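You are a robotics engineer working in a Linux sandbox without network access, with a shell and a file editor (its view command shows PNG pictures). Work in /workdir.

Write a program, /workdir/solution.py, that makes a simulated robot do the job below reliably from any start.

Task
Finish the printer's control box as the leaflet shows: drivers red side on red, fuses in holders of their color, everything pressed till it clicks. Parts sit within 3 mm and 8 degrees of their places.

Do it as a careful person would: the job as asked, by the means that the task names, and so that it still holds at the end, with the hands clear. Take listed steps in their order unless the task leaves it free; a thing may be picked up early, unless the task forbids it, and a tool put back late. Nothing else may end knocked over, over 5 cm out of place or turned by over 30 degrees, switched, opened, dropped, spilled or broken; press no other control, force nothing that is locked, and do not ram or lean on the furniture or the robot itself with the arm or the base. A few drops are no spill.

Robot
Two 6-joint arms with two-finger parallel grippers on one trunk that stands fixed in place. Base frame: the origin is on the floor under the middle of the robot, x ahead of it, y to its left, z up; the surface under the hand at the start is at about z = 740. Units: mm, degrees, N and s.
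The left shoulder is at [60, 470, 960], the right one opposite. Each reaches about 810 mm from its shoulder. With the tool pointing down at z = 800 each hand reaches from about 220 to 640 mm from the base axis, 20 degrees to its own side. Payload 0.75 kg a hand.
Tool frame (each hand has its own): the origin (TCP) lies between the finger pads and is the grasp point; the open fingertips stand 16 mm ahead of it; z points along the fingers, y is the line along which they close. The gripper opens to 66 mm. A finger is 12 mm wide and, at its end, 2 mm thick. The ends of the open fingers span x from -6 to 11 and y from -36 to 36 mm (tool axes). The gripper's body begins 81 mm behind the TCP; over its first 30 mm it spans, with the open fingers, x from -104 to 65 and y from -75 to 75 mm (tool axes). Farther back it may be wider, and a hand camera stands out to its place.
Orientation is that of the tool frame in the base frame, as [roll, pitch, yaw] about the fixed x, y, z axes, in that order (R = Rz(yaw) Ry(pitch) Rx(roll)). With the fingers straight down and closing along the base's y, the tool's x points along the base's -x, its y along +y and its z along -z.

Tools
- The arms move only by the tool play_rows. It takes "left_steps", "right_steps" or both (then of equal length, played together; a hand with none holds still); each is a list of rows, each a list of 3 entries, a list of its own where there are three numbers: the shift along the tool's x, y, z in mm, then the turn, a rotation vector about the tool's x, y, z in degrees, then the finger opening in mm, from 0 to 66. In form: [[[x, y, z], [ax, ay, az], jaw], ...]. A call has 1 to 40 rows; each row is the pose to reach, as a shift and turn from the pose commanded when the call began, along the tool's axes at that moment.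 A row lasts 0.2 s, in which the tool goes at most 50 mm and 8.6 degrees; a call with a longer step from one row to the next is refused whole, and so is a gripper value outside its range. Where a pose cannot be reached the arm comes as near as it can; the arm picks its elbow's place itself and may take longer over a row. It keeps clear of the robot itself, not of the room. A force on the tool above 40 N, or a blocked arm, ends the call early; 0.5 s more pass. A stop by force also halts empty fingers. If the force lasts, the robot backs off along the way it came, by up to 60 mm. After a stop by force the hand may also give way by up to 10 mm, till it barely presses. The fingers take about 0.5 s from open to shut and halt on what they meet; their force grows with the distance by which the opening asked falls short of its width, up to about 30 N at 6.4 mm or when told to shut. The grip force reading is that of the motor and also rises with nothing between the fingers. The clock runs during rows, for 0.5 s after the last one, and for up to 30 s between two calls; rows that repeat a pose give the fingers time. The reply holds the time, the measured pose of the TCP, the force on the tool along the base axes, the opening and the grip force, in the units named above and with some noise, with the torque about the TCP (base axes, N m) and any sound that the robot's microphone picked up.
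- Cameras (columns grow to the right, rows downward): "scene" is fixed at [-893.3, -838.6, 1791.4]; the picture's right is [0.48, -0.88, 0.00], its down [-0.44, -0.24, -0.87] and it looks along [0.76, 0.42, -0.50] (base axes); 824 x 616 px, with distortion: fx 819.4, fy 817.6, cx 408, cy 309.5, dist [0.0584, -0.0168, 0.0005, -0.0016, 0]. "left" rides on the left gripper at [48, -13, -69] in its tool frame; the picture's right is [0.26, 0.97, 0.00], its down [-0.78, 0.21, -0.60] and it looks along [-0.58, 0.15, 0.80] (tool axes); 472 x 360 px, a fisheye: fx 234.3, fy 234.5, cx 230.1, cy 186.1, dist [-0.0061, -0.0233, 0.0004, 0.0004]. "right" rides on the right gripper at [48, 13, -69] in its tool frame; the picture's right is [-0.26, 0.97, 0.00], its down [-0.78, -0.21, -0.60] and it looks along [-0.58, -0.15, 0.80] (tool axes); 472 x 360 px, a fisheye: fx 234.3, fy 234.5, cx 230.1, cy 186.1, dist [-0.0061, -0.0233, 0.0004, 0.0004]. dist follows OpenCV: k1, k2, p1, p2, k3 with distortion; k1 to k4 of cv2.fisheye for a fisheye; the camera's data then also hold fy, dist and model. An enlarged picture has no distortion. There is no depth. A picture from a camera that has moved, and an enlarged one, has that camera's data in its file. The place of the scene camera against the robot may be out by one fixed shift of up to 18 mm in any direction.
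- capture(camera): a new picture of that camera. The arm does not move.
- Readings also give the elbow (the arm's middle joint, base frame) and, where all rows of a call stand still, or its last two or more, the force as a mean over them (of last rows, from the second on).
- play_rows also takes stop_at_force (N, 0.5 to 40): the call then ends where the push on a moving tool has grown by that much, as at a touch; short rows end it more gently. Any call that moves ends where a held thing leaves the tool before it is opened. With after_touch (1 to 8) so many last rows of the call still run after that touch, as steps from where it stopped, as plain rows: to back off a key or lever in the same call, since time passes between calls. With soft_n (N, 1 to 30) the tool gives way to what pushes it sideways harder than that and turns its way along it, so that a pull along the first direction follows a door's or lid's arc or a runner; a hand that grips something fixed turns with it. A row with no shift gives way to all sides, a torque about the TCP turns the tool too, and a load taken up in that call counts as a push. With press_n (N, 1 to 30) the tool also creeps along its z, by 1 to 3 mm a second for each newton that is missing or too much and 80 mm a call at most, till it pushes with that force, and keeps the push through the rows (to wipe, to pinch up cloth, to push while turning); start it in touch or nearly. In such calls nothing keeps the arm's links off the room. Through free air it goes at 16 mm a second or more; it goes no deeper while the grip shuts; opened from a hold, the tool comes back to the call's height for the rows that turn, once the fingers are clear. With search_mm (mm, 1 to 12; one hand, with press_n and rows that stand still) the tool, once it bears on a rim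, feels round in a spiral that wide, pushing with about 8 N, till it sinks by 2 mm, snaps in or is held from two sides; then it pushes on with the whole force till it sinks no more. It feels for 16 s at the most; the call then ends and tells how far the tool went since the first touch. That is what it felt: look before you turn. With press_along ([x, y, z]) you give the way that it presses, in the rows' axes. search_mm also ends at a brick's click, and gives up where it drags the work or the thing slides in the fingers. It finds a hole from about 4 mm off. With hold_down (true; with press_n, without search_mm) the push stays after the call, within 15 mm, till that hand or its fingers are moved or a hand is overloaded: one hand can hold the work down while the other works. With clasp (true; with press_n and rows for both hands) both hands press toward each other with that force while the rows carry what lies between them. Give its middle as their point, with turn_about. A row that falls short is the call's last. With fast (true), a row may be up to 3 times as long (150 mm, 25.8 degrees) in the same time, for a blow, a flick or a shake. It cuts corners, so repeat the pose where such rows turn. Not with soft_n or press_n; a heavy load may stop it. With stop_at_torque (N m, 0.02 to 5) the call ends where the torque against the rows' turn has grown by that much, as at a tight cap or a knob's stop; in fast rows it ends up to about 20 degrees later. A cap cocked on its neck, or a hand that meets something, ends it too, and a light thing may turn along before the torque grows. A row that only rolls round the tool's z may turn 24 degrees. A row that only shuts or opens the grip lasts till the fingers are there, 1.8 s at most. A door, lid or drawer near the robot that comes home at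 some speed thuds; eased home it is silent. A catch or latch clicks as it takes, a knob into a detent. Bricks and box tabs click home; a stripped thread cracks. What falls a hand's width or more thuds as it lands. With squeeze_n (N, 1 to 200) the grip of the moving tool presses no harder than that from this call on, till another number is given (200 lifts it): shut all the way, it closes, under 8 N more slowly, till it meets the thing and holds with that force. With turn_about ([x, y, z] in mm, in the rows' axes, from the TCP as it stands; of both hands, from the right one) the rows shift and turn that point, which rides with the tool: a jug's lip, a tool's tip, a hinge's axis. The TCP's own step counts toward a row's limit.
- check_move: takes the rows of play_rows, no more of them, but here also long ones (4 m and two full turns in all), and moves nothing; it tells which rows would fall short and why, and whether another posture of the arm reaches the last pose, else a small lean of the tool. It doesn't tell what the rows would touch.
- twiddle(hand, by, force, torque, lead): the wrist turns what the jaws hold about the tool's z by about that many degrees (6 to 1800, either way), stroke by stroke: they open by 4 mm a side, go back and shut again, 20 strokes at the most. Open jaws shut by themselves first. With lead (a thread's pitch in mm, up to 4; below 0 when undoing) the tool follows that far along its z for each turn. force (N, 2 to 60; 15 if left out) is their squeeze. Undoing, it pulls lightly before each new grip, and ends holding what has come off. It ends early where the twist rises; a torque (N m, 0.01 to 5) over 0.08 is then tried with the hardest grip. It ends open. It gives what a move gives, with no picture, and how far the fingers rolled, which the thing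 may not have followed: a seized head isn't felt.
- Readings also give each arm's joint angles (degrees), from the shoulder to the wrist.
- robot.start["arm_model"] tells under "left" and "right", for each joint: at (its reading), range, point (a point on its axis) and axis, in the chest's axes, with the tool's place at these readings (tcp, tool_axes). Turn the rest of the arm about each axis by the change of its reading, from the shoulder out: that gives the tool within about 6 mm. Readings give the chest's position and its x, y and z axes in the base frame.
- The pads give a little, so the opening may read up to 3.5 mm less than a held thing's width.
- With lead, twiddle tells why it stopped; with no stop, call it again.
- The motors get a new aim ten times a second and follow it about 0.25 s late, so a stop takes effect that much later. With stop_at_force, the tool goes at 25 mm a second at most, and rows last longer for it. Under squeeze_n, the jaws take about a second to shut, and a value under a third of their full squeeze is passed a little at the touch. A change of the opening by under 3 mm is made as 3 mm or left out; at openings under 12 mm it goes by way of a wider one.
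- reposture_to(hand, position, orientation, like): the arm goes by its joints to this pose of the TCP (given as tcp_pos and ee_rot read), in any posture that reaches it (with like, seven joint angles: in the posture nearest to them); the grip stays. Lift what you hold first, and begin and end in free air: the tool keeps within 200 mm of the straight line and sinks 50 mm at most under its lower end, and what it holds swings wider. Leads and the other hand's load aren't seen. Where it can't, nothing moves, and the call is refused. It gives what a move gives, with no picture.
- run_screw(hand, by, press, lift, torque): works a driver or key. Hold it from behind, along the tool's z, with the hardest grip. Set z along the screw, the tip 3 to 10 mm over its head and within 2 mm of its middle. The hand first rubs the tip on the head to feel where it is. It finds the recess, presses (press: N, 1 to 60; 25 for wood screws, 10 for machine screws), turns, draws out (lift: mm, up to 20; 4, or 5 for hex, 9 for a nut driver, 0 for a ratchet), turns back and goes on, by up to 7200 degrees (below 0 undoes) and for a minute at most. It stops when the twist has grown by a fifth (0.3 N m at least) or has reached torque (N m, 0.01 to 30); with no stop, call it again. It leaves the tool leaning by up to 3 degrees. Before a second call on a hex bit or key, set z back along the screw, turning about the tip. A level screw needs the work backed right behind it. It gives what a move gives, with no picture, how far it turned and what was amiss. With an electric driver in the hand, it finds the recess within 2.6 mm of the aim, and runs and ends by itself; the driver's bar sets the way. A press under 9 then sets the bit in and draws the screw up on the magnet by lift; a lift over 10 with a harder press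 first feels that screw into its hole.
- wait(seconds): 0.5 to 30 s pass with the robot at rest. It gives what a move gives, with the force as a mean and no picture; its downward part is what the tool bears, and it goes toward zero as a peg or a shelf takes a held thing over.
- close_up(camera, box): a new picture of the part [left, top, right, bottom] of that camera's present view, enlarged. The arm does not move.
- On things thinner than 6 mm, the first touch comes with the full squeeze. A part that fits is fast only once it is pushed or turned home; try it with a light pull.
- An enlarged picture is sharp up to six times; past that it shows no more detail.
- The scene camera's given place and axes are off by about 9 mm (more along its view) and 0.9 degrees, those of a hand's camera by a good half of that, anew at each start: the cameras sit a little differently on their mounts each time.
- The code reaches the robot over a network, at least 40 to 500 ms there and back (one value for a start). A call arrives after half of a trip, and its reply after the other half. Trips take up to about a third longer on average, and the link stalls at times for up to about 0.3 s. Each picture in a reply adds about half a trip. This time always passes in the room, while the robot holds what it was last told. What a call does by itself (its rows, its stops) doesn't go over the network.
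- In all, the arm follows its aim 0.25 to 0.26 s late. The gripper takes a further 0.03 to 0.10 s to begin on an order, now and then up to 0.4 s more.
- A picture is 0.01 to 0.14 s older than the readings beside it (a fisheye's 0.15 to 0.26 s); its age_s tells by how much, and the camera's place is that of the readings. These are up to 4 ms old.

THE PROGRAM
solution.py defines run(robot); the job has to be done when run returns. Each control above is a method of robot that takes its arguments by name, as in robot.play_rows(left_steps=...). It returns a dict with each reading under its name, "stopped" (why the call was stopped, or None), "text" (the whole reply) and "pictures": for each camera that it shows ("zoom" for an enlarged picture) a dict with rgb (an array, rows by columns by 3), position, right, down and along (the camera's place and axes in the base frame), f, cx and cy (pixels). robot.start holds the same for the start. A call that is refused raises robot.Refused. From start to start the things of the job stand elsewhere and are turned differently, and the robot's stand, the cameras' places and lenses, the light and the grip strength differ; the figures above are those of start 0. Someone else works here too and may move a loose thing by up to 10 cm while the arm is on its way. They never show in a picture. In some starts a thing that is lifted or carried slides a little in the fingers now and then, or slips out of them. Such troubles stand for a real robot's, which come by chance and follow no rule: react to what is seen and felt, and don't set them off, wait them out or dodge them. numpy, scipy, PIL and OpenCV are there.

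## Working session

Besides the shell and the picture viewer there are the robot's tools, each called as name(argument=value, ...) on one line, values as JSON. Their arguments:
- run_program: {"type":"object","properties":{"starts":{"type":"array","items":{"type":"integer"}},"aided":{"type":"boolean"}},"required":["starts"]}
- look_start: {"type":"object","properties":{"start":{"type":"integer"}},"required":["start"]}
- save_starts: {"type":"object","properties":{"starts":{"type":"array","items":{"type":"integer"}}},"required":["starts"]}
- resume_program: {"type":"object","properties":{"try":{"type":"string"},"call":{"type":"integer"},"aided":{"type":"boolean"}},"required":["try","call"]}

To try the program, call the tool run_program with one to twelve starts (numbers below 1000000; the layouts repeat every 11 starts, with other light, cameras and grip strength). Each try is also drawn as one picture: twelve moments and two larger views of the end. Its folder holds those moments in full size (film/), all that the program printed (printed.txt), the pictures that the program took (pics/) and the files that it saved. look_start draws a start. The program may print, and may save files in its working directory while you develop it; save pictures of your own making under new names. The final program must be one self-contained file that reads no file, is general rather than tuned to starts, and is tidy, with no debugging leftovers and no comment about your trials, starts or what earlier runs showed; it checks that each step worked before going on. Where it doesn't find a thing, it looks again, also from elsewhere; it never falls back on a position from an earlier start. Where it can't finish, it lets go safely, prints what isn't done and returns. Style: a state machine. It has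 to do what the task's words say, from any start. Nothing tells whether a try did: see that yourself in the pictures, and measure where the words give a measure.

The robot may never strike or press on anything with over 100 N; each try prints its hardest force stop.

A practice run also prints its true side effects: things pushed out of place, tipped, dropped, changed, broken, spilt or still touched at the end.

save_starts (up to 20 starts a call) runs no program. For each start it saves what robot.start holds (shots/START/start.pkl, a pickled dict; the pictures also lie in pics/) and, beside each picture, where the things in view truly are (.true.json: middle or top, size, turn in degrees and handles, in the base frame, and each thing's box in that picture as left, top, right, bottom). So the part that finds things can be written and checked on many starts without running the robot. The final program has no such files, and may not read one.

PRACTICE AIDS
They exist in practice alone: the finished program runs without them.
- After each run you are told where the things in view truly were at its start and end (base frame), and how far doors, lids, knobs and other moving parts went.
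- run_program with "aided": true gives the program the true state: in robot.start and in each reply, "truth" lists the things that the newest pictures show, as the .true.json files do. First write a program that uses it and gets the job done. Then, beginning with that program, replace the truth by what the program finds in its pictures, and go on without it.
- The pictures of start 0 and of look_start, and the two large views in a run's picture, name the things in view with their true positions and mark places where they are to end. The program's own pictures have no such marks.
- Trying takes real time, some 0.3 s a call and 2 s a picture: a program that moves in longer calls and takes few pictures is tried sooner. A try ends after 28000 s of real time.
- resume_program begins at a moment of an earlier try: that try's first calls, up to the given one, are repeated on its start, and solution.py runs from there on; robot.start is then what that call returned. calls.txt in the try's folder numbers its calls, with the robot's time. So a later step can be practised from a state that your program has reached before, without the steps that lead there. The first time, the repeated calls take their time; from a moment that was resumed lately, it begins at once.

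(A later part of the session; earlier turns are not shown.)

```bash
cd /workdir; cat src/e_bench.py src/f_plan.py
```

```text
# ---------------------------------------------------------------------------------------------
# The things of the job
# ---------------------------------------------------------------------------------------------

X, Y, Z = np.eye(3)


@dataclass(eq=False)
class Grip:
    """A way to take hold of a thing, in its own frame."""
    centre: tuple       # the point between the pads
    axis: np.ndarray    # the line along which they close
    width: float
    depth: float        # how far the fingertips reach past the centre
    firm: bool = True   # fit for handing over, and not only for a short carry

    def from_above(self):
        """The two hand poses that take this grip along the thing's own vertical."""
        return [shift(*self.centre) @ pointing(heading(self.axis) + side) @ shift(z=self.depth) for side in (90, -90)]


@dataclass(eq=False)
class Kind:
    name: str
    shape: Shape
    paints: tuple           # the colours that give it away from afar
    rests: tuple            # the attitudes in which it can lie
    grips: tuple = ()       # for picking it up
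    fitting: tuple = ()     # for pressing it home
    turns: tuple = (0,)     # about its vertical, under which it fits as well
    entry: float = 0.0      # how far above its seat it begins to go in
    play: float = 0.0       # how far off it may be there
    snug: float = 0.0       # how far above its seat the catch begins to resist

    def attitudes(self):
        return [turn(z=yaw) @ rest for rest in self.rests for yaw in range(0, 360, 12)]


BOX_KIND = Kind("box", BOX, ("green",), (turn(),), grips=(
    *(Grip((x, y, 53), Y, depth, 3) for x, y, _, depth, _, _ in FITTINGS if y == DRIVER_SEATS[0][1]),
    *(Grip((x, y, 53), X, 16.85, 3) for x, y, _ in DRIVER_SEATS),
    *(Grip((x, -31, 53), Y, 23.6, 3) for x in (-50, -33, -16)),
    Grip((-33, -31, 53), X, 53.6, 3)))
DRIVER_KIND = Kind(
    "driver", DRIVER, ("black", "white", "red", "gold"),
    (turn(y=-103.6), turn(y=103.6), turn(x=104), turn(x=-104), turn(), turn(x=180)),
    grips=(Grip((0, 0, 2.3), Y, 20.4, 7), Grip((0, 0, 2.3), X, 15.2, 7), Grip((0, 0, 5.8), Z, 22.6, 7, False)),
    fitting=(Grip((0, 0, 12), X, 9, 3.5), Grip((0, 0, 12), Y, 14, 3.5)), entry=5.5, play=1.0, snug=1.2)
FUSE_KINDS = {
    paint: Kind(
        f"{paint} fuse", shape, (paint,), (turn(y=-88), turn(x=180), turn(x=90)),
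        grips=(Grip((0, 0, 4), Y, 18.4, 3), Grip((0, 0, 4), X, 4.9, 4), Grip((0, 0, 3), Z, 19.2, 3, False)),
        fitting=(Grip((0, 0, 8), X, 5.9, 4),), turns=(0, 180), entry=6.6, play=1.3, snug=4.2)
    for paint, shape in FUSES.items()
}
COVER_KIND = Kind(
    "cover", COVER, ("teal",), (turn(),),
    grips=(Grip((0, 3, 49), Y, 30, 6, False),), fitting=(Grip((0, 3, 49), Y, 30, 7),),
    entry=12, play=1.5, snug=4)
KNOB_GRIPS = tuple(Grip((0, 0, 9), turn(z=yaw)[:3, 0], 24.4, 4) for yaw in range(0, 180, 30))
KNOB_KIND = Kind(
    "knob", KNOB, ("orange",), (turn(), turn(x=180), turn(x=90)),
    grips=(*KNOB_GRIPS, Grip((0, 0, 9), Z, 18, 5, False)), fitting=KNOB_GRIPS,
    turns=tuple(range(0, 360, 20)), entry=9, play=1.3, snug=2.5)
RACK_KIND = Kind("rack", RACK, ("white",), (turn(),))

# The leaflet's steps in their order: what goes where on the box.
STEPS = [
    *((DRIVER_KIND, shift(*seat)) for seat in DRIVER_SEATS),
    *((FUSE_KINDS[paint], shift(*seat)) for paint, seat in FUSE_SEATS.items()),
    (COVER_KIND, shift(*COVER_SEAT)),
    (KNOB_KIND, shift(*SHAFT, COVER_TOP + 1)),
]


class Thing:
    def __init__(self, kind, pose, shape):
        self.kind, self.pose, self.shape = kind, pose, shape

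    @property
    def middle(self):
        return carry(self.pose, self.shape.middle)

    @property
    def top(self):
        """Four points just above the thing."""
        low, high = self.shape.corners.min(0), self.shape.corners.max(0)
        return carry(self.pose, lattice(*0.7 * np.c_[low, high][:2], [min(high[2], 60) + 2]))


class Bench:
    """What is known to lie on the table, and the steps that are left."""

    def __init__(self):
        self.things, self.steps = [], list(STEPS)
        self.box_shape = BOX    # with the parts that are fitted
        self.missed = []        # things that were not found again, to be kept clear of till they are

    def all(self, kind):
        return [thing for thing in self.things if thing.kind is kind]

    @property
    def box(self):
        return next(iter(self.all(BOX_KIND)), None)

    @property
    def closed(self):
        return all(kind is KNOB_KIND for kind, _ in self.steps)

    @property
    def deck(self):
        """The height of the face on which a thing comes to lie that falls on the box."""
        return COVER_TOP if self.closed else BOARD_TOP

    def paints(self, kind):
        return COVER_KIND.paints if kind is BOX_KIND and self.closed else kind.paints

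    def missing(self, *held):
        wanted = Counter([BOX_KIND, RACK_KIND, *(kind for kind, _ in self.steps)])
        return list(wanted - Counter(thing.kind for thing in self.things + list(held)))

    def scene(self, *without):
        return [(thing.shape, thing.pose) for thing in self.things if thing not in without]

    def obstacles(self, *without):
        return self.scene(*without) + [(thing.shape, thing.pose) for thing in self.missed] + [STAND, FAR_END]

    def add(self, thing):
        self.things.append(thing)
        if thing.kind not in self.missing():
            self.missed = [other for other in self.missed if other.kind is not thing.kind]

    def miss(self, thing):
        self.things.remove(thing)
        self.missed += [thing] if thing.shape.large else []

    def fit(self, part, seat):
        """The present step is done with this part."""
        self.things.remove(part)
        self.steps.pop(0)
        self.box.shape = self.box_shape = self.box_shape.joined(part.shape, seat)


# ---------------------------------------------------------------------------------------------
# Planning: each choice is the cheapest of many candidates, checked for reach and for room
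# ---------------------------------------------------------------------------------------------

STANDOFF = 45       # from where a hand looks at what it is about to grip
EASY_REACH = 535    # from the shoulder, with the fingers straight down


@dataclass(eq=False)
class Grasp:
    hand: Hand
    thing: Thing
    use: str            # "fit", "pass", "move" or "pull"
    grip: Grip
    pose: np.ndarray
    hold: np.ndarray    # the thing's pose in the hand, once the fingers have squared it
    opening: float


def cheapest(options, more):
    """Of (cost, option) pairs, the one that is cheapest with the cost that `more` adds to it."""
    least, best = np.inf, None
    for cost, option in sorted(options, key=lambda pair: pair[0]):
        if cost >= least:
            break
        cost += more(option)
        if cost < least:
            least, best = cost, option
    return least, best


def crowding(hull, scene, least, ample):
    """A cost from 0 to 3 for having less than ample room; infinite under the least."""
    room = clearance(hull, scene)
    return np.inf if room < least else 3 * max(ample - room, 0) / (ample - least)


def beyond_reach(hand, point):
    return max(length((point - hand.shoulder)[:2]) - EASY_REACH, 0)


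def backed(pose, distance):
    return pose @ shift(z=-distance)


class Planner:
    def __init__(self, bench, hands):
        self.bench, self.hands = bench, hands
        self.fitter, self.helper = hands
        self.random = np.random.default_rng(0)
        self.unrest = 0.1   # how much chance counts in a choice; more after a failure

    def other(self, hand):
        return self.hands[hand is self.hands[0]]

    def chance(self):
        return self.random.uniform(0, self.unrest)

    def assign_roles(self):
        """The arm that has the box, and to a lesser degree the cover, nearer does the fitting."""
        def distance(hand):
            return sum(share * length(thing.middle - hand.shoulder)
                       for kind, share in ((BOX_KIND, 1), (COVER_KIND, 0.3)) for thing in self.bench.all(kind))

        self.fitter, self.helper = sorted(self.hands, key=distance)

    def route(self, hand, goal):
        """A path that rises as far as is needed, crosses over, and comes down on the goal."""
        scene = self.bench.obstacles() + [TABLE_TOP] + self.other(hand).solids(without=[hand.load])

        def room(path):
            return min(clearance(hand.bulk(q), scene) for q in path)

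        start, end = hand.angles, hand.joints(goal)
        at_ends = min(room([start]), room([end]), 12)
        options = []
        for back, lift in itertools.product((0, 70), (0, 25, 50, 80, 120, 170, 230)):
            low, high = (hand.joints(shift(-back, 0, lift) @ pose) for pose in (hand.pose, goal))
            low, high = np.clip((low, high), np.min((start, end, LOWEST), 0), np.max((start, end, HIGHEST), 0))
            rising, across, sinking = hand.sweep(start, low), hand.sweep(low, high), hand.sweep(high, end)
            spare = room(across)
            if room(rising + sinking) > at_ends - 4 and spare > 3:
                options.append((spare, rising[1:] + across[1:] + sinking[1:] if back + lift else across[1:]))
                if spare > min(8 + 4 * len(across), 32):
                    break
        if not options:
            raise Trouble(f"no free way for the {hand.side} hand")
        return max(options, key=lambda option: option[0])[1]

    # Looking

    def vantage(self, hand, targets, distances, tilts, dislike=lambda pose: 0, screens=()):
        """A pose from which the hand's camera sees these points past the screens."""
        point, sight = np.mean(targets, 0), unit(np.array([-0.24, 0.05 * hand.outward, 0.95]))
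        scene = self.bench.obstacles() + [TABLE_TOP, *screens]
        options = []
        for yaw, tilt, distance in self.random.uniform(*np.transpose([(-110, 110), tilts, distances]), (700, 3)):
            attitude = pointing(heading(point - hand.shoulder) + yaw, tilt)
            pose = placed(attitude, point - carry(attitude, hand.camera[:3, 3] + sight * distance))
            options.append((hand.strain(pose) + dislike(pose) + self.chance(), pose))

        def more(pose):
            eye = carry(pose, hand.camera[:3, 3])
            hidden = cast(scene, eye, unit(targets - eye))[0] < length(targets - eye) - 2
            return crowding(hand.bulk(hand.joints(pose)), scene, 18, 40) + 8 * hidden.mean()

        return cheapest(options, more)[1]

    def watch(self, part, seated):
        """A pose from which the helper sees the fitter put a part on its seat: near, low and across."""
        fitter, helper, seat = self.fitter, self.helper, seated[:3, 3]
        low = fitter.joints(shift(z=part.kind.entry) @ seated @ inverse(fitter.hold))
        foot = carry(shift(z=4) @ seated, part.shape.points[part.shape.points[:, 2] < 4])
        foot = np.r_[foot, seat + lattice(*[(-45, -25, 25, 45)] * 2, [6])]
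        own_sight = unit(seat - carry(fitter.pose_at(low), fitter.camera[:3, 3]))

        def dislike(pose):
            sight = seat - carry(pose, helper.camera[:3, 3])
            along_row = abs(unit(sight * (1, 1, 0)) @ self.bench.box.pose[:3, 0]) - 0.72
            askance = 10 * abs(along_row) if part.shape.large else 25 * max(along_row, 0)
            parallax = 1 - abs(unit(sight) @ own_sight)
            return length(sight) / 80 - 4 * parallax + 8 * abs(unit(sight)[2] + 0.6) + askance

        screens = fitter.solids(without=[] if part.shape.large else [part]) + fitter.solids(low, [part])
        return self.vantage(helper, foot, (110 + 1.3 * part.shape.radius, 400), (20, 60), dislike, screens)

    # Gripping

    def passing(self, hand, thing, hold):
        """(cost, grip, pose on the thing) for each way in which the fitter can take it from this hold."""
        giver = [(gripper(round(thing.kind.grips[0].width), hand.outward), inverse(hold))]
        ways = []
        for grip in thing.kind.fitting:
            for pose in grip.from_above():
                hull = np.vstack([self.fitter.hull(backed(pose, back), grip.width + 9) for back in (0, 10)])
                tips = hull[:, 3] < 3
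                spread = np.degrees(np.arccos(np.clip(pose[:3, 2] @ hold[2, :3], -1, 1)))
                cost = crowding(hull[tips], giver, 0.8, 2.5) + crowding(hull[~tips], giver, 8, 25)
                if np.isfinite(cost) and spread < 155:
                    ways.append((cost + max(spread - 115, 0) / 15, grip, pose))
        return ways

    def holds(self, thing, use):
        """(cost, grip, hand pose, the same if square to the thing) for each way to close on a thing."""
        if use == "fit":
            for grip in thing.kind.fitting:
                for pose in grip.from_above():
                    yield 0, grip, thing.pose @ pose, thing.pose @ pose
            return
        floor = carry(thing.pose, thing.shape.corners)[:, 2].min() + 0.5
        skews = (0, -10, 10) if use == "pull" else (0, -12, 12, -24, 24, -36, 36)
        for grip in thing.kind.grips:
            line, at = thing.pose[:3, :3] @ grip.axis, shift(*carry(thing.pose, grip.centre))
            if abs(line[2]) > 0.65 or (use == "pass" and not grip.firm):
                continue
            for way, tilt, shallow in itertools.product((line, -line), range(-32, 49, 8), (0, 0.5 * grip.depth)):
                square = turn(z=heading(way) - 90) @ turn(x=heading((length(way[:2]), way[2]))) @ pointing(0, tilt)
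                square = square @ shift(z=grip.depth)
                lowest = carry(at @ square, lattice((-5, 5), (-grip.width / 2, grip.width / 2), [0]))[:, 2].min()
                raised = shift(z=max(floor - lowest, 0) + shallow) @ at
                for skew in skews:
                    cost = abs(tilt) / 30 + (skew / 12) ** 2 + (shallow > 0) + 4 * (not grip.firm)
                    yield cost, grip, raised @ turn(z=skew) @ square, raised @ square

    def grasp(self, hand, thing, use, dislike=lambda grasp: 0):
        """The best grasp of a thing by this hand for this use, as (cost, grasp)."""
        scene = self.bench.obstacles(thing) + [(thing.shape, thing.pose)]
        options = []
        for cost, grip, pose, square in self.holds(thing, use):
            cost += hand.strain(pose)
            for spare in (14, 7) if np.isfinite(cost) else ():
                grasp = Grasp(hand, thing, use, grip, pose, inverse(square) @ thing.pose, min(grip.width + spare, 66))
                options.append((cost + 7 / spare + dislike(grasp) + self.chance(), grasp))

        def more(grasp):
            hull = np.vstack([hand.hull(backed(grasp.pose, back), grasp.opening) for back in (0, 8, 20, STANDOFF)])
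            cost = crowding(hull, scene, 0.5, 4) + hand.strain(backed(grasp.pose, STANDOFF)) / 2
            cost += crowding(hull[hull[:, 3] > 3], scene + [TABLE_TOP], 6, 20)
            if use == "pass" and np.isfinite(cost):
                cost += min((way[0] for way in self.passing(hand, thing, grasp.hold)), default=np.inf)
            if use == "fit" and np.isfinite(cost):
                cost += self.seating(thing, grasp.hold)[0]
            return cost

        return cheapest(options, more)

    def next_grasp(self, things):
        """How to go on with one of these parts: fit it, hand it over, or else bring it nearer."""
        ways = [(0, self.fitter, "fit"), (1, self.helper, "pass"), *((9, hand, "move") for hand in self.hands)]
        least, best = np.inf, None
        for (extra, hand, use), thing in itertools.product(ways, things):
            if use == "move" and hand is self.taker(thing.pose) and not beyond_reach(hand, thing.middle):
                extra += 10
            if extra < least:
                cost, grasp = self.grasp(hand, thing, use)
                if cost + extra < least:
                    least, best = cost + extra, grasp
        return best

    def taker(self, pose):
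        """The hand that has to pick up a part which lies so."""
        return self.fitter if pose[2, 2] > 0.9 else self.helper

    # Carrying

    def seating(self, thing, hold):
        """The best turn of a held part on the present step's seat, as (cost, pose on the box)."""
        box, seat = self.bench.box, self.bench.steps[0][1]
        options = []
        for yaw in thing.kind.turns:
            pose = box.pose @ seat @ turn(z=yaw) @ inverse(hold)
            options.append((self.fitter.strain(pose) + self.fitter.strain(shift(z=60) @ pose), seat @ turn(z=yaw)))
        return min(options, key=lambda option: option[0])

    def meeting(self, hand):
        """Where to hand a part over, low above the bare table: (giver's pose, grip, its pose on the part)."""
        ways = self.passing(hand, hand.load, hand.hold)
        ways = [(cost + self.seating(hand.load, inverse(pose))[0], grip, pose) for cost, grip, pose in ways]
        scene, options = self.bench.obstacles() + [TABLE_TOP], []
        bounds = np.transpose([(240, 540), (-260, 260), (45, 190), (-70, 70), (15, 100), (-20, 20), (0, 2)])
        for x, y, height, yaw, tilt, lean, flip in self.random.uniform(*bounds, (2500, 7)):
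            giver = shift(x, y, TABLE + height) @ pointing(heading((x, y) - hand.shoulder[:2]) + yaw, tilt)
            giver = giver @ turn(z=lean + 180 * int(flip))
            own = hand.strain(giver) + height / 40 + self.chance()
            for cost, grip, pose in ways if np.isfinite(own) else ():
                taker = giver @ hand.hold @ pose
                cost += own + self.fitter.strain(taker) + self.fitter.strain(backed(taker, STANDOFF + 20)) / 2
                options.append((cost, (giver, grip, pose)))

        def more(option):
            giver, taker = option[0], option[0] @ hand.hold @ option[2]
            hulls = [self.fitter.bulk(self.fitter.joints(backed(taker, back))) for back in (0, STANDOFF + 20)]
            hulls += [hand.bulk(hand.joints(giver)), hand.hull(backed(giver, STANDOFF))]
            below = np.array([[*giver[:2, 3], TABLE + 10, 0]])
            return crowding(np.vstack(hulls), scene, 12, 30) + crowding(below, self.bench.obstacles(), 15, 60)

        return cheapest(options, more)[1]

    def spot(self, hand, keep_free):
        """A hand pose that sets the load down at rest, where it can be taken well."""
        thing, shape = hand.load, hand.load.shape
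        scene, options = self.bench.obstacles() + list(keep_free), []
        up = -hand.hold[2, :3]
        rests = [rest @ turn(z=yaw) for rest in thing.kind.rests for yaw in thing.kind.turns]
        lying = max(rests, key=lambda rest: rest[2, :3] @ up) @ shift(*-shape.middle)
        lying = shift(z=TABLE - carry(lying, shape.corners)[:, 2].min()) @ lying
        taker = self.taker(lying)
        for x, y, yaw in self.random.uniform((225, -520, 0), (620, 520, 360), (4000, 3)):
            pose = shift(x, y) @ turn(z=yaw) @ lying
            cost = beyond_reach(taker, pose[:3, 3]) / 12 + length(pose[:3, 3] - hand.pose[:3, 3]) / 400
            options.append((cost + hand.strain(pose @ inverse(hand.hold)), pose))

        def more(pose):
            hull = np.vstack([hand.hull(backed(pose @ inverse(hand.hold), back), hand.width + 14) for back in (0, 30)])
            under = solid_hull(shape, pose) * (1, 1, 0, 0) + (0, 0, TABLE + 3, 0)
            edge = max(215 - under[:, 0].min(), 0) / 5
            return crowding(hull, scene, 8, 22) + crowding(under, scene, 8, 40) + edge

        pose = cheapest(options, more)[1]
        return None if pose is None else pose @ inverse(hand.hold)

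    # Sliding the box

    def overreach(self, pose):
        """By how much the farthest seat of a box at this pose is beyond the fitter's easy reach."""
        return max(beyond_reach(self.fitter, (pose @ seat)[:3, 3]) for _, seat in self.bench.steps)

    def track(self, way):
        """The box at places all along a slide."""
        box = self.bench.box
        return [(box.shape, shift(*way * share) @ box.pose) for share in np.linspace(0, 1, 2 + int(length(way) / 25))]

    def in_the_way(self, way):
        track, box = self.track(way), self.bench.box
        blockers = []
        for thing in self.bench.things:
            hull = solid_hull(thing.shape, shift(z=20) @ thing.pose)
            if thing is not box and clearance(hull, track[1:]) < min(14, clearance(hull, track[:1]) - 2):
                blockers.append(thing)
        return blockers

    def slide(self):
        """Which way to slide the box: toward the fitter's shoulder, as the arm is weak to the side."""
        box, options = self.bench.box, []
        inward = unit((self.fitter.shoulder - box.middle) * (1, 1, 0))
        for veer, distance in lattice(range(-24, 25, 8), range(20, 260, 10)):
            way = carry(turn(z=veer), inward) * distance
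            cost = self.overreach(shift(*way) @ box.pose) / 8 + abs(veer) / 16 + distance / 100
            if carry(shift(*way) @ box.pose, BOX.corners)[:, 0].min() > 240:
                options.append((cost + self.chance(), way))

        def more(way):
            return sum({RACK_KIND: np.inf, COVER_KIND: 5}.get(thing.kind, 2) for thing in self.in_the_way(way))

        return cheapest(options, more)[1]
```

```bash
cd /workdir; cat src/c_vision.py; sed -n 1,225p src/b_shapes.py | grep -v '^\s*$' | head -210
```

```text
# ---------------------------------------------------------------------------------------------
# Seeing: finding a model in a picture by its colours, and fitting it to the edges
# ---------------------------------------------------------------------------------------------


def unit(vector):
    return vector / length(vector)[..., None]


def project(lens, points):
    """Pixels of points that are given in the camera's axes."""
    across = length(points[..., :2])[..., None] + 1e-9
    if lens.get("model") == "fisheye":
        angle = np.arctan2(across, points[..., 2:])
        radius = angle * np.polyval([*lens["dist"][::-1], 1], angle ** 2)
    else:
        radius = across / np.maximum(points[..., 2:], 1e-3)
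    focal = lens["f"], lens.get("fy", lens["f"])
    return points[..., :2] / across * radius * focal + (lens["cx"] - 0.5, lens["cy"] - 0.5)


class View:
    """A picture, the pose of its camera, and the (shape, pose) pairs that may hide things in it."""

    def __init__(self, picture, camera, screens=()):
        self.lens, self.camera, self.screens = picture, camera, list(screens)
        channels = np.array([[1 / 3, 1, 0.5], [1 / 3, -1, 0.5], [1 / 3, 0, -1]], np.float32)
        self.colour = cv2.GaussianBlur(picture["rgb"].astype(np.float32), (0, 0), 0.8) @ channels

    @property
    def eye(self):
        return self.camera[:3, 3]

    def move(self, change):
        """Correct the place of the camera, and of its own fingers, which are the first screen."""
        self.camera = change @ self.camera
        self.screens = [(shape, change @ pose) for shape, pose in self.screens[:1]] + self.screens[1:]

    def behind(self, shape, pose):
        """The same view with one more screen."""
        view = copy.copy(self)
        view.screens = self.screens + [(shape, pose)]
        return view

    def pixels(self, points):
        return project(self.lens, carry(inverse(self.camera), points))

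    def shows(self, pixels):
        inside = ((pixels > 4) & (pixels < np.array(self.colour.shape[1::-1]) - 5)).all(-1)
        if self.lens.get("model") == "fisheye":
            inside &= length(pixels - (self.lens["cx"], self.lens["cy"])) < self.lens["f"] * 0.97
        return inside

    def sample(self, pixels, blur=0.0):
        colour = cv2.GaussianBlur(self.colour, (0, 0), blur) if blur > 0.7 else self.colour
        return cv2.remap(colour, pixels.astype(np.float32), None, cv2.INTER_LINEAR, None, cv2.BORDER_REPLICATE)

    def evidence(self, grid):
        """For each paint, from -1 to 1: how much better than what is known it explains each point."""
        pixels = self.pixels(grid)
        colour = self.sample(pixels, 0.35 * np.median(length(np.diff(pixels, axis=1))))
        level = colour[..., :1] + 15
        tone = np.concatenate([np.log(level / 130), colour[..., 1:] / level], -1)
        misfit = np.stack([0.5 * (((tone - mean) / stray) ** 2).sum(-1) + np.log(stray).sum()
                           for mean, stray in zip(TONE, STRAY)]).clip(max=1.0)
        known = cast(self.screens, self.eye, unit(grid - self.eye).reshape(-1, 3))[1].reshape(grid.shape[:2])
        ground = np.full(known.shape, np.inf)
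        for paint in np.unique(known):
            near = cv2.dilate((known == paint).astype(np.uint8), np.ones((3, 3))) > 0
            ground[near] = np.minimum(ground, misfit[paint])[near]
        clear = self.shows(pixels) & (cv2.dilate((known == PAINT["hidden"]).astype(np.uint8), np.ones((3, 3))) == 0)
        return ((ground - misfit) / 3).clip(-1, 1).astype(np.float32) * clear


class Outline:
    """Points along those edges of a posed shape that a view shows."""

    def __init__(self, shape, pose, view, ground, most):
        front = (shape.normal @ carry(inverse(pose), view.eye) > shape.offset)[shape.beside]
        wanted = np.where(shape.smooth, front[:, 0] != front[:, 1], front.any(1))
        wanted &= shape.paint[shape.beside[:, 0]] != PAINT["hidden"]
        wanted &= (carry(inverse(view.camera) @ pose, shape.edges)[..., 2] > 5).all(1)
        edge = np.flatnonzero(wanted)
        ends = view.pixels(carry(pose, shape.edges[edge]))
        count = np.minimum(length(ends[:, 1] - ends[:, 0]) / 4 + 0.6, 400).astype(int)
        share = (np.arange(count.sum()) - np.repeat(count.cumsum() - count, count) + 0.5) / np.repeat(count, count)
        edge = np.repeat(edge, count)
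        along = shape.edges[edge, 1] - shape.edges[edge, 0]
        points = shape.edges[edge, 0] + along * share[:, None]
        keep = np.flatnonzero(view.shows(view.pixels(carry(pose, points))))
        keep = keep[np.linspace(0, len(keep) - 1, min(len(keep), most)).astype(int)]
        edge, along, points = edge[keep], along[keep] @ pose[:3, :3].T, points[keep]

        world = carry(pose, points)
        depth = length(world - view.eye)
        aside = unit(np.cross(world - view.eye, along)) * (0.8 * depth / view.lens["f"])[:, None]
        tangent = unit(view.pixels(world + 0.01 * unit(along)) - view.pixels(world))
        normal = tangent[:, ::-1] * (1, -1)
        normal *= np.sign(((view.pixels(world + aside) - view.pixels(world)) * normal).sum(1))[:, None]
        rays = unit(np.r_[world + aside, world - aside] - view.eye)
        reach, face = (found.reshape(2, -1) for found in shape.cast(pose, view.eye, rays))
        screened = cast(view.screens, view.eye, rays)[0].reshape(2, -1)
        paint = np.where(np.isfinite(reach), shape.paint[face], PAINT[ground])
        paint[screened < reach] = PAINT["any"]
        same = paint[0] == paint[1]
        seen = ((shape.solid[face] == shape.solid[shape.beside[edge, 0]]) & np.isfinite(reach)).any(0)
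        seen &= (reach.min(0) > depth * (1 - 5 / view.lens["f"]) - 0.25) & (screened > depth).all(0)
        seen &= (paint != PAINT["hidden"]).all(0)
        seen &= ~(same & ((shape.normal[face[0]] * shape.normal[face[1]]).sum(1) > 0.9))
        self.view, self.points, self.normal = view, points[seen], normal[seen]
        self.sign, self.weight = CONTRAST[paint[0], paint[1]][seen], np.where(same, 0.25, 1.0)[seen]

    def strength(self, slope):
        """How strongly these colour steps across each point speak for its edge."""
        slope, sign = slope * (1, 0.8, 0.8), self.sign[:, None]
        right = np.where(sign == 0, 0.6 * np.abs(slope), np.maximum(slope * sign, 0))
        return np.maximum(length(right) - 1.5 * length(np.maximum(-slope * sign, 0)), 0)

    def match(self, pose, sigma):
        """For each point: how many pixels off the likeliest edge lies, and how good that edge is."""
        reach = int(2.5 * sigma) + 4
        steps = np.arange(-reach, reach + 1)
        line = self.view.pixels(carry(pose, self.points))[:, None] + steps[:, None] * self.normal[:, None]
        aside = self.normal[:, None, ::-1] * (1.5, -1.5)
        colour = sum(self.view.sample(line + aside * i) for i in (-1, 0, 1)) / 3
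        strength = self.strength(colour[:, 2:] - colour[:, :-2])
        before, here, after = strength[:, :-2], strength[:, 1:-1], strength[:, 2:]
        peak = (here > before) & (here >= after)
        off = steps[2:-2] + np.where(peak, 0.5 * (before - after) / np.minimum(before - 2 * here + after, -1e-6), 0)
        quality = peak * here ** 2 / (here ** 2 + 81) * np.exp(-0.5 * (off / sigma) ** 2)
        return off[np.arange(len(off)), quality.argmax(1)], quality.max(1)

    def likely_shifts(self, pose, slack, count):
        """The poses, shifted across the line of sight by up to `slack`, at which the edges suit best."""
        points = carry(pose, self.points)
        centre = points.mean(0)
        grid = facing_grid(self.view.eye, centre, slack / 20, 20)
        moves = self.view.pixels(grid) - self.view.pixels(centre)
        blur = max(length(moves[20, 21]), 1.2)
        pixels, across = self.view.pixels(points)[:, None] + moves.reshape(-1, 2), self.normal[:, None] * blur
        step = self.strength(self.view.sample(pixels + across, blur) - self.view.sample(pixels - across, blur))
        score = (self.weight @ (step / (step + 15))).reshape(grid.shape[:2]).astype(np.float32)
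        tops = score == cv2.dilate(score, np.ones((3, 3)))
        return [shift(*point - centre) @ pose for point in grid[tops][np.argsort(-score[tops])[:count]]]


def fit(shape, pose, views, spread, sigmas, ground="table", prior=None, most=600):
    """Move a shape onto the edges in the views. Gives its pose and the share of edges found.

    `spread` tells how far, along and about its own axes, it may lie from `prior`.
    """
    prior = pose if prior is None else prior
    stiffness = np.diag(1.0 / np.square(spread))
    for sigma in sigmas:
        outlines = [Outline(shape, pose, view, ground, most) for view in views]
        outlines = [outline for outline in outlines if len(outline.points)]
        for _ in range(2):
            normal, pull = stiffness.copy(), -stiffness @ gap(prior, pose)
            for outline in outlines:
                off, quality = outline.match(pose, sigma)
                pixels = outline.view.pixels(carry(pose, outline.points + 0.1 * np.eye(4, 3, -1)[:, None]))
                slope = ((pixels[1:] - pixels[0]) * outline.normal).sum(-1).T / 0.1
                slope = np.c_[slope, np.radians(np.cross(outline.points, slope))]
                weight = outline.weight * quality / (2 * sigma) ** 2
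                normal += slope.T @ (slope * weight[:, None])
                pull += slope.T @ (weight * off)
            pose = pose @ nudge(np.linalg.solve(normal, pull))
    found = sum(outline.match(pose, sigmas[-1])[1] @ outline.weight for outline in outlines)
    return pose, found / (sum(outline.weight.sum() for outline in outlines) + 10)


def best_fit(shape, prior, guesses, views, spread):
    """Fit closely from the expected pose and coarsely from other guesses, and polish what suits best."""
    starts = [(prior, (3, 2, 1.2)), *((guess, (10, 6, 3.5, 2, 1.2)) for guess in guesses)]
    tried = [fit(shape, start, views, spread, sigmas, "any", prior, 250) for start, sigmas in starts]
    return fit(shape, max(tried, key=lambda one: one[1])[0], views, spread, (2, 1.2, 1.2), "any", prior, 1500)


def facing_grid(eye, centre, cell, half):
    """A square grid of points round `centre`, across the line of sight."""
    sight = unit(centre - eye)
    across = unit(np.cross(sight, np.eye(3)[np.abs(sight).argmin()]))
    steps = np.arange(-half, half + 1) * cell
    return centre + steps[None, :, None] * across + steps[:, None, None] * np.cross(sight, across)


def colour_fit(shape, pose, view):
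    """The share of a posed shape, as far as it is in sight, that has the right colours."""
    grid = facing_grid(view.eye, carry(pose, shape.middle), shape.radius / 28, 28)
    evidence, rays = view.evidence(grid).reshape(len(PAINT), -1), unit(grid - view.eye).reshape(-1, 3)
    depth, face = shape.cast(pose, view.eye, rays)
    seen = np.flatnonzero((depth < cast(view.screens, view.eye, rays)[0]) & view.shows(view.pixels(grid)).ravel())
    return evidence[shape.paint[face[seen]], seen].sum() / (len(seen) + 100)


def likely_poses(shape, view, centre, slack, attitudes, count):
    """Try each attitude at all places within `slack` of `centre`; give the poses that suit best."""
    cell, half = shape.radius / 15, 15
    spare = int(slack / cell) + 1
    grid = facing_grid(view.eye, centre, cell, half + spare)
    windows = np.lib.stride_tricks.sliding_window_view(view.evidence(grid), (2 * spare + 1,) * 2, (1, 2))
    rays = unit(grid[spare:-spare, spare:-spare] - view.eye).reshape(-1, 3)
    found = []
    for attitude in attitudes:
        pose = placed(attitude, centre) @ shift(*-shape.middle)
        depth, face = shape.cast(pose, view.eye, rays)
        hit = np.flatnonzero(np.isfinite(depth))
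        score = windows[(shape.paint[face[hit]], *np.divmod(hit, 2 * half + 1))].sum(0)
        row, column = np.unravel_index(score.argmax(), score.shape)
        found.append((score.max(), shift(*grid[row + half, column + half] - centre) @ pose))
    return [pose for _, pose in sorted(found, key=lambda one: -one[0])[:count]]


def peaks(evidence, grid, size, count):
    """The points of a grid at which the evidence forms a patch of about this radius."""
    sigma = 0.45 * size / length(grid[0, 1] - grid[0, 0])
    patch = cv2.GaussianBlur(evidence.clip(0), (0, 0), sigma)
    patch -= cv2.GaussianBlur(patch, (0, 0), 3 * sigma)
    tops = (patch == cv2.dilate(patch, np.ones((int(4 * sigma) | 1,) * 2))) & (patch > 0.08)
    return grid[tops][np.argsort(-patch[tops])[:count]]


def landed(shape, pose, eye, scene):
    """Slide a pose along the line of sight till it rests on the table or on a thing of the scene."""
    sight = unit(carry(pose, shape.middle) - eye)
    pose = shift(*sight * (TABLE - carry(pose, shape.corners)[:, 2].min()) / sight[2]) @ pose
    while scene and clearance(solid_hull(shape, pose), scene) < -3:
        pose = shift(*-sight) @ pose
    return pose


def recognise(shape, view, guesses, spread, slack=np.inf):
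    """Fit each guess and then poses near the best. Gives the pose, and from 0 to 1 how well it agrees."""
    sight = carry(guesses[0], shape.middle) - view.eye
    reach = min(shape.radius / 12, slack / 4)
    sigmas = np.geomspace(max(reach * view.lens["f"] / length(sight), 2), 1.2, 5)

    def tried(guess, prior):
        pose, edges = fit(shape, guess, [view], spread, sigmas, prior=prior, most=300)
        return edges + 0.5 * colour_fit(shape, pose, view), pose, prior

    best = max((tried(guess, guess) for guess in guesses), key=lambda one: one[0])
    for _ in range(3):
        merit, pose, prior = best
        ways = 1.5 * reach * np.r_[pose[:3, :2].T, [3 * unit(sight)]]
        near = [shift(*way) @ placed(prior, pose[:3, 3]) for way in np.r_[ways, -ways]]
        best = max(best, *(tried(guess, prior) for guess in near), key=lambda one: one[0])
        if best[0] < merit + 0.02:
            break
    pose, edges = fit(shape, best[1], [view], np.maximum(spread, 3), (2, 1.2, 1.2), prior=best[2], most=1500)
    return pose, edges if shape.large else (2 * edges + colour_fit(shape, pose, view)) / 3


def follow(shape, pose, view, slack, swing=4.0, attitudes=()):
    """Find a thing again within `slack` and `swing` of a pose, or turned as one of `attitudes`."""
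    guesses = [pose] + likely_poses(shape, view, carry(pose, shape.middle), slack, [pose, *attitudes], 4)
    outline = Outline(shape, pose, view, "table", 250)
    if len(outline.points):
        guesses += outline.likely_shifts(pose, slack, 4)
    return recognise(shape, view, guesses, (slack / 2,) * 3 + (swing,) * 3, slack)


def levelled(pose):
    return shift(*pose[:3, 3]) @ turn(z=heading(pose[:, 0]))


# ---------------------------------------------------------------------------------------------
# Solid models
# ---------------------------------------------------------------------------------------------
TABLE = 740.0
# Each paint as (log brightness, red - green, yellow - blue), and how far each of these strays.
PAINTS = {
    "red": ((-0.5, 1.15, 0.68), (0.45, 0.28, 0.16)),
    "yellow": ((0.05, 0.2, 0.92), (0.4, 0.09, 0.17)),
    "gold": ((-0.45, 0.27, 0.52), (0.45, 0.18, 0.25)),
    "orange": ((0.0, 0.64, 0.78), (0.3, 0.13, 0.13)),
    "green": ((-0.72, -0.6, 0.12), (0.33, 0.23, 0.09)),
    "teal": ((-0.25, -0.63, -0.36), (0.4, 0.11, 0.09)),
    "navy": ((-0.75, -0.29, -0.55), (0.25, 0.1, 0.18)),
    "white": ((0.35, 0.02, 0.05), (0.35, 0.06, 0.09)),
    "grey": ((-0.1, -0.01, 0.01), (0.55, 0.07, 0.1)),
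    "black": ((-1.35, 0.0, 0.01), (0.42, 0.1, 0.12)),
    "table": ((-0.15, -0.19, -0.25), (0.45, 0.07, 0.1)),
    "slate": ((-0.5, -0.15, -0.21), (0.4, 0.08, 0.11)),
    "any": ((-0.1, 0.0, 0.0), (0.62, 0.6, 0.6)),
    "hidden": ((0.0, 0.0, 0.0), (9.0, 9.0, 9.0)),
}
PAINT = {name: index for index, name in enumerate(PAINTS)}
TONE, STRAY = (np.array([paint[i] for paint in PAINTS.values()], np.float32) for i in (0, 1))
def contrast_signs():
    """For each pair of paints, which way each colour channel surely steps between them."""
    level = np.exp(TONE[:, :1])
    mean = level * np.c_[np.ones(len(TONE)), TONE[:, 1:]]
    stray = np.hypot(mean * STRAY[:, :1], level * STRAY * [0, 1, 1])
    step = mean[:, None] - mean[None]
    return np.sign(step) * (np.abs(step) > np.hypot(stray[:, None], stray[None]))
CONTRAST = contrast_signs()
class Shape:
    """A body made of convex solids, each given as (lower and upper ring of corners, paint)."""
    def __init__(self, solids):
        self.solids = list(solids)
        normals, offsets, first, paints, edges, beside, smooth = [], [], [], [], [], [], []
        for (low, high), paint in self.solids:
            count, base = len(low), len(normals)
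            after = (np.arange(count) + 1) % count
            caps = [np.cross(ring, ring[after]).sum(0) for ring in (low, high)]
            normal = np.r_[np.cross(high[after] - low, high - low[after]), caps]
            centre = np.r_[(low + high + low[after] + high[after]) / 4, [low.mean(0), high.mean(0)]]
            outward = np.sign((normal * (centre - centre[-2:].mean(0))).sum(1))
            normal *= (outward / length(normal))[:, None]
            first.append(base)
            normals += list(normal)
            offsets += list((normal * centre).sum(1))
            paints += [PAINT[paint]] * (count + 2)
            for i in range(count):
                edges += [(low[i], low[after[i]]), (high[i], high[after[i]]), (low[i], high[i])]
                beside += [(base + i, base + j) for j in (count, count + 1, (i - 1) % count)]
                smooth += [False, False, count > 8]
        self.normal, self.offset, self.first, self.paint = map(np.array, (normals, offsets, first, paints))
        self.edges, self.beside, self.smooth = map(np.array, (edges, beside, smooth))
        self.solid = np.repeat(np.arange(len(first)), np.diff(first + [len(normals)]))
        self.corners = self.edges[:, 0]
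        self.middle = (self.corners.min(0) + self.corners.max(0)) / 2
        self.radius = length(self.corners - self.middle).max()
        self.large = self.radius > 80
        along = [np.linspace(a, b, 2 + int(length(b - a) / self.radius * 5)) for a, b in self.edges]
        points = np.concatenate(along)
        self.points = points[np.unique((points / self.radius * 12).round(), axis=0, return_index=True)[1]]
    def joined(self, other, pose):
        return Shape(self.solids + [(carry(pose, rings), paint) for rings, paint in other.solids])
    def distance(self, pose, points):
        """How far, at the least, each point lies outside the shape."""
        points = carry(inverse(pose), points)
        apart = length(points - self.middle) - self.radius
        near = apart < 50
        if near.any():
            apart[near] = np.maximum.reduceat(points[near] @ self.normal.T - self.offset, self.first, 1).min(1)
        return apart
    def cast(self, pose, eye, rays):
        """For unit rays from the eye: how far each goes till it meets the shape, and which face."""
        eye, rays = carry(inverse(pose), eye), rays @ pose[:3, :3]
        depth, face = np.full(len(rays), np.inf), np.zeros(len(rays), int)
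        near = np.flatnonzero(length(np.cross(rays, self.middle - eye)) < self.radius)
        for batch in np.array_split(near, 1 + len(near) // 2000) if len(near) else ():
            slope = (rays[batch] @ self.normal.T).astype(np.float32)
            slope[slope == 0] = 1e-9
            reach = (self.offset - self.normal @ eye).astype(np.float32) / slope
            enter = np.where(slope < 0, reach, -np.inf)
            inside = np.maximum.reduceat(enter, self.first, 1)
            outside = np.minimum.reduceat(np.where(slope > 0, reach, np.inf), self.first, 1)
            inside[(inside > outside) | (inside < 0)] = np.inf
            depth[batch] = inside.min(1)
            face[batch] = np.where(self.solid == inside.argmin(1)[:, None], enter, -np.inf).argmax(1)
        return depth, face
def cast(scene, eye, rays, ground="table"):
    """Distance to, and paint of, what each ray meets first in a list of (shape, pose)."""
    depth, paint = np.full(len(rays), np.inf), np.full(len(rays), PAINT[ground])
    for shape, pose in scene:
        reach, face = shape.cast(pose, eye, rays)
        nearer = reach < depth
        depth[nearer], paint[nearer] = reach[nearer], shape.paint[face[nearer]]
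    return depth, paint
def solid_hull(shape, pose):
    return np.c_[carry(pose, shape.points), np.zeros(len(shape.points))]
def clearance(hull, scene):
    """How far a hull, given as points with radii, stays from a list of (shape, pose)."""
    return min((shape.distance(pose, hull[:, :3]) - hull[:, 3]).min() for shape, pose in scene)
def block(x, y, width, depth, heights, paint, taper=0.0):
    square = np.array([(-1, -1), (1, -1), (1, 1), (-1, 1)])
    rings = [square * (width / 2 - inset, depth / 2 - inset) + (x, y) for inset in (0, taper)]
    return np.array([np.c_[ring, [z] * 4] for ring, z in zip(rings, heights)], float), paint
def drum(x, y, radii, heights, paint, sides=24):
    angle = np.arange(sides) * 2 * np.pi / sides
    rings = [np.c_[x + r * np.cos(angle), y + r * np.sin(angle), [z] * sides] for r, z in zip(radii, heights)]
    return np.array(rings), paint
@functools.lru_cache
def fingers(opening, pad=0.0):
    """Both fingers in the hand's frame, whose origin lies between their very ends."""
    def ring(side, x, y, z):
        x, y = (x[0] - pad, x[1] + pad), side * (opening / 2 + np.array([y[0] - pad, y[1] + pad]))
        return [(x[0], y[0], z), (x[1], y[0], z), (x[1], y[1], z), (x[0], y[1], z)]
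    solids = []
    for side in (1, -1):
        tip = [ring(side, (-19.6, 12.8), (4.0, 19.4), -40), ring(side, (-5, 5), (-0.1, 1.6), pad)]
        root = [ring(side, (-40, 22), (3, 32), -76), ring(side, (-21, 14), (3, 21), -38)]
        solids += [(np.array(tip, float), "black"), (np.array(root, float), "hidden")]
    return Shape(solids)
@functools.lru_cache
def gripper(opening, outward):
    """The fingers with the camera, the body and the wrist behind them."""
    return Shape(fingers(opening).solids + [
        block(45, -13 * outward, 32, 36, (-100, -72), "hidden"),
        block(-22, 0, 170, 150, (-160, -97), "hidden"),
        drum(0, 0, (50, 50), (-260, -160), "hidden", 8),
    ])
# The box, its origin on the table under its middle. Each part's own origin lies where it seats.
DRIVER_SEATS = [(x, 22, 55.24) for x in (-63, -35, -7, 21)]
FUSE_SEATS = {"red": (47, 22, 55.73), "yellow": (69, 22, 55.73)}
COVER_SEAT = (0, 0, 40)
SHAFT, SHAFT_TOP = (60, -31), 88
BOARD_TOP, COVER_TOP = 47, 78
# What stands on the board, as the arguments of block().
FITTINGS = [
    *((x + side, y, 4.15, 22.3, (BOARD_TOP, z), paint)
      for x, y, z in DRIVER_SEATS for side, paint in ((-6.35, "red"), (6.35, "black"))),
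    *((x, 49.3, 12.3, 5.7, (BOARD_TOP, 51.5), "white") for x, _, _ in DRIVER_SEATS),
    *((x, y, 8.8, 22.76, (BOARD_TOP, z), paint) for paint, (x, y, z) in FUSE_SEATS.items()),
    (-33, -31, 53.6, 23.6, (BOARD_TOP, 56.6), "black"),
    (20, -32, 16, 16, (BOARD_TOP, 48.5), "black"),
    (*SHAFT, 11, 11, (BOARD_TOP, 54), "grey"),
]
BOX = Shape([
    block(0, 0, 140, 80, (0, 5), "hidden"),
    block(0, 0, 174, 114, (5, 38), "slate"),
    block(0, 0, 186, 126, (38, 40), "grey"),
    block(0, 0, 179, 119, (40, 44.5), "grey"),
    block(0, 0, 179, 119, (44.5, 46.8), "grey", 2.5),
    block(0, 0, 172.4, 112.6, (46, 46.9), "black"),
    block(0, 0, 168, 108, (46, BOARD_TOP), "green"),
    block(-33, -31, 46.4, 16.2, (56, 56.7), "navy"),
    drum(*SHAFT, (3, 3), (54, SHAFT_TOP), "grey", 12),
    *(block(*fitting) for fitting in FITTINGS),
])
COVER = Shape([
    block(0, 0, 186, 126, (0, 38), "teal"),
    block(0, 3, 69, 30, (38, 56), "teal"),
    block(-33, -31, 48, 19, (37, 38.1), "grey"),
    drum(*SHAFT, (4.5, 4.5), (37, 38.1), "black", 16),
    *(block(7 * i, 3, 2.5, 18, (55, 56.1), "black") for i in range(-4, 5)),
])
DRIVER = Shape([
    *(block(x, 0, 2.5, 20.3, z, paint)
      for x, paint in ((-6.35, "red"), (6.35, "black")) for z in ((0, 2.5), (4.1, 4.5))),
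    block(0, 0, 15.2, 20.4, (2.5, 4.1), "white"),
    block(0, 0, 9, 14, (4.65, 6), "grey"),
    block(0, 0, 8, 13.9, (6, 17.05), "black"),
    *(block(x, 0, 1, 14, (6, 17.1), "grey") for x in (-4, -2, 0, 2, 4)),
    *(block(x, (i - 3.5) * 2.54, 0.6, 0.6, (-5.5, 0), "gold") for x in (-6.35, 6.35) for i in range(8)),
])
FUSES = {
    paint: Shape([
        block(0, 0, 4.9, 18.4, (0, 10.7), paint),
        block(0, 0, 5.9, 19.1, (10.7, 12.6), paint),
        *(block(0, y, 0.65, 5.4, (-6.6, 0), "grey") for y in (-4.8, 4.8)),
    ])
    for paint in FUSE_SEATS
}
KNOB = Shape([
    drum(0, 0, (12.1, 12.2), (0, 14.5), "orange"),
    drum(0, 0, (12.2, 11.0), (14.5, 18), "orange"),
    drum(0, 0, (3.2, 3.2), (-0.1, 1), "black", 12),
])
RACK = Shape([block(0, 0, 90, 40, (0, 3), "white"), *(block(x, 0, 9, 23, (3, 12), "white") for x in (-22, 22))])
FOREARM_SHAPE = Shape([block(150, 0, 380, 90, (-45, 45), "hidden")])
# What is fixed: the table, the robot's own stand, and the far end of the table with the leaflet.
TABLE_TOP = Shape([block(500, 0, 3000, 3000, (TABLE - 300, TABLE), "table")]), shift()
STAND = Shape([block(-200, 0, 760, 1400, (770, 833), "hidden")]), shift()
FAR_END = Shape([block(200, 0, 400, 2000, (0, 600), "hidden")]), shift(725, 0, TABLE) @ turn(y=15)
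```

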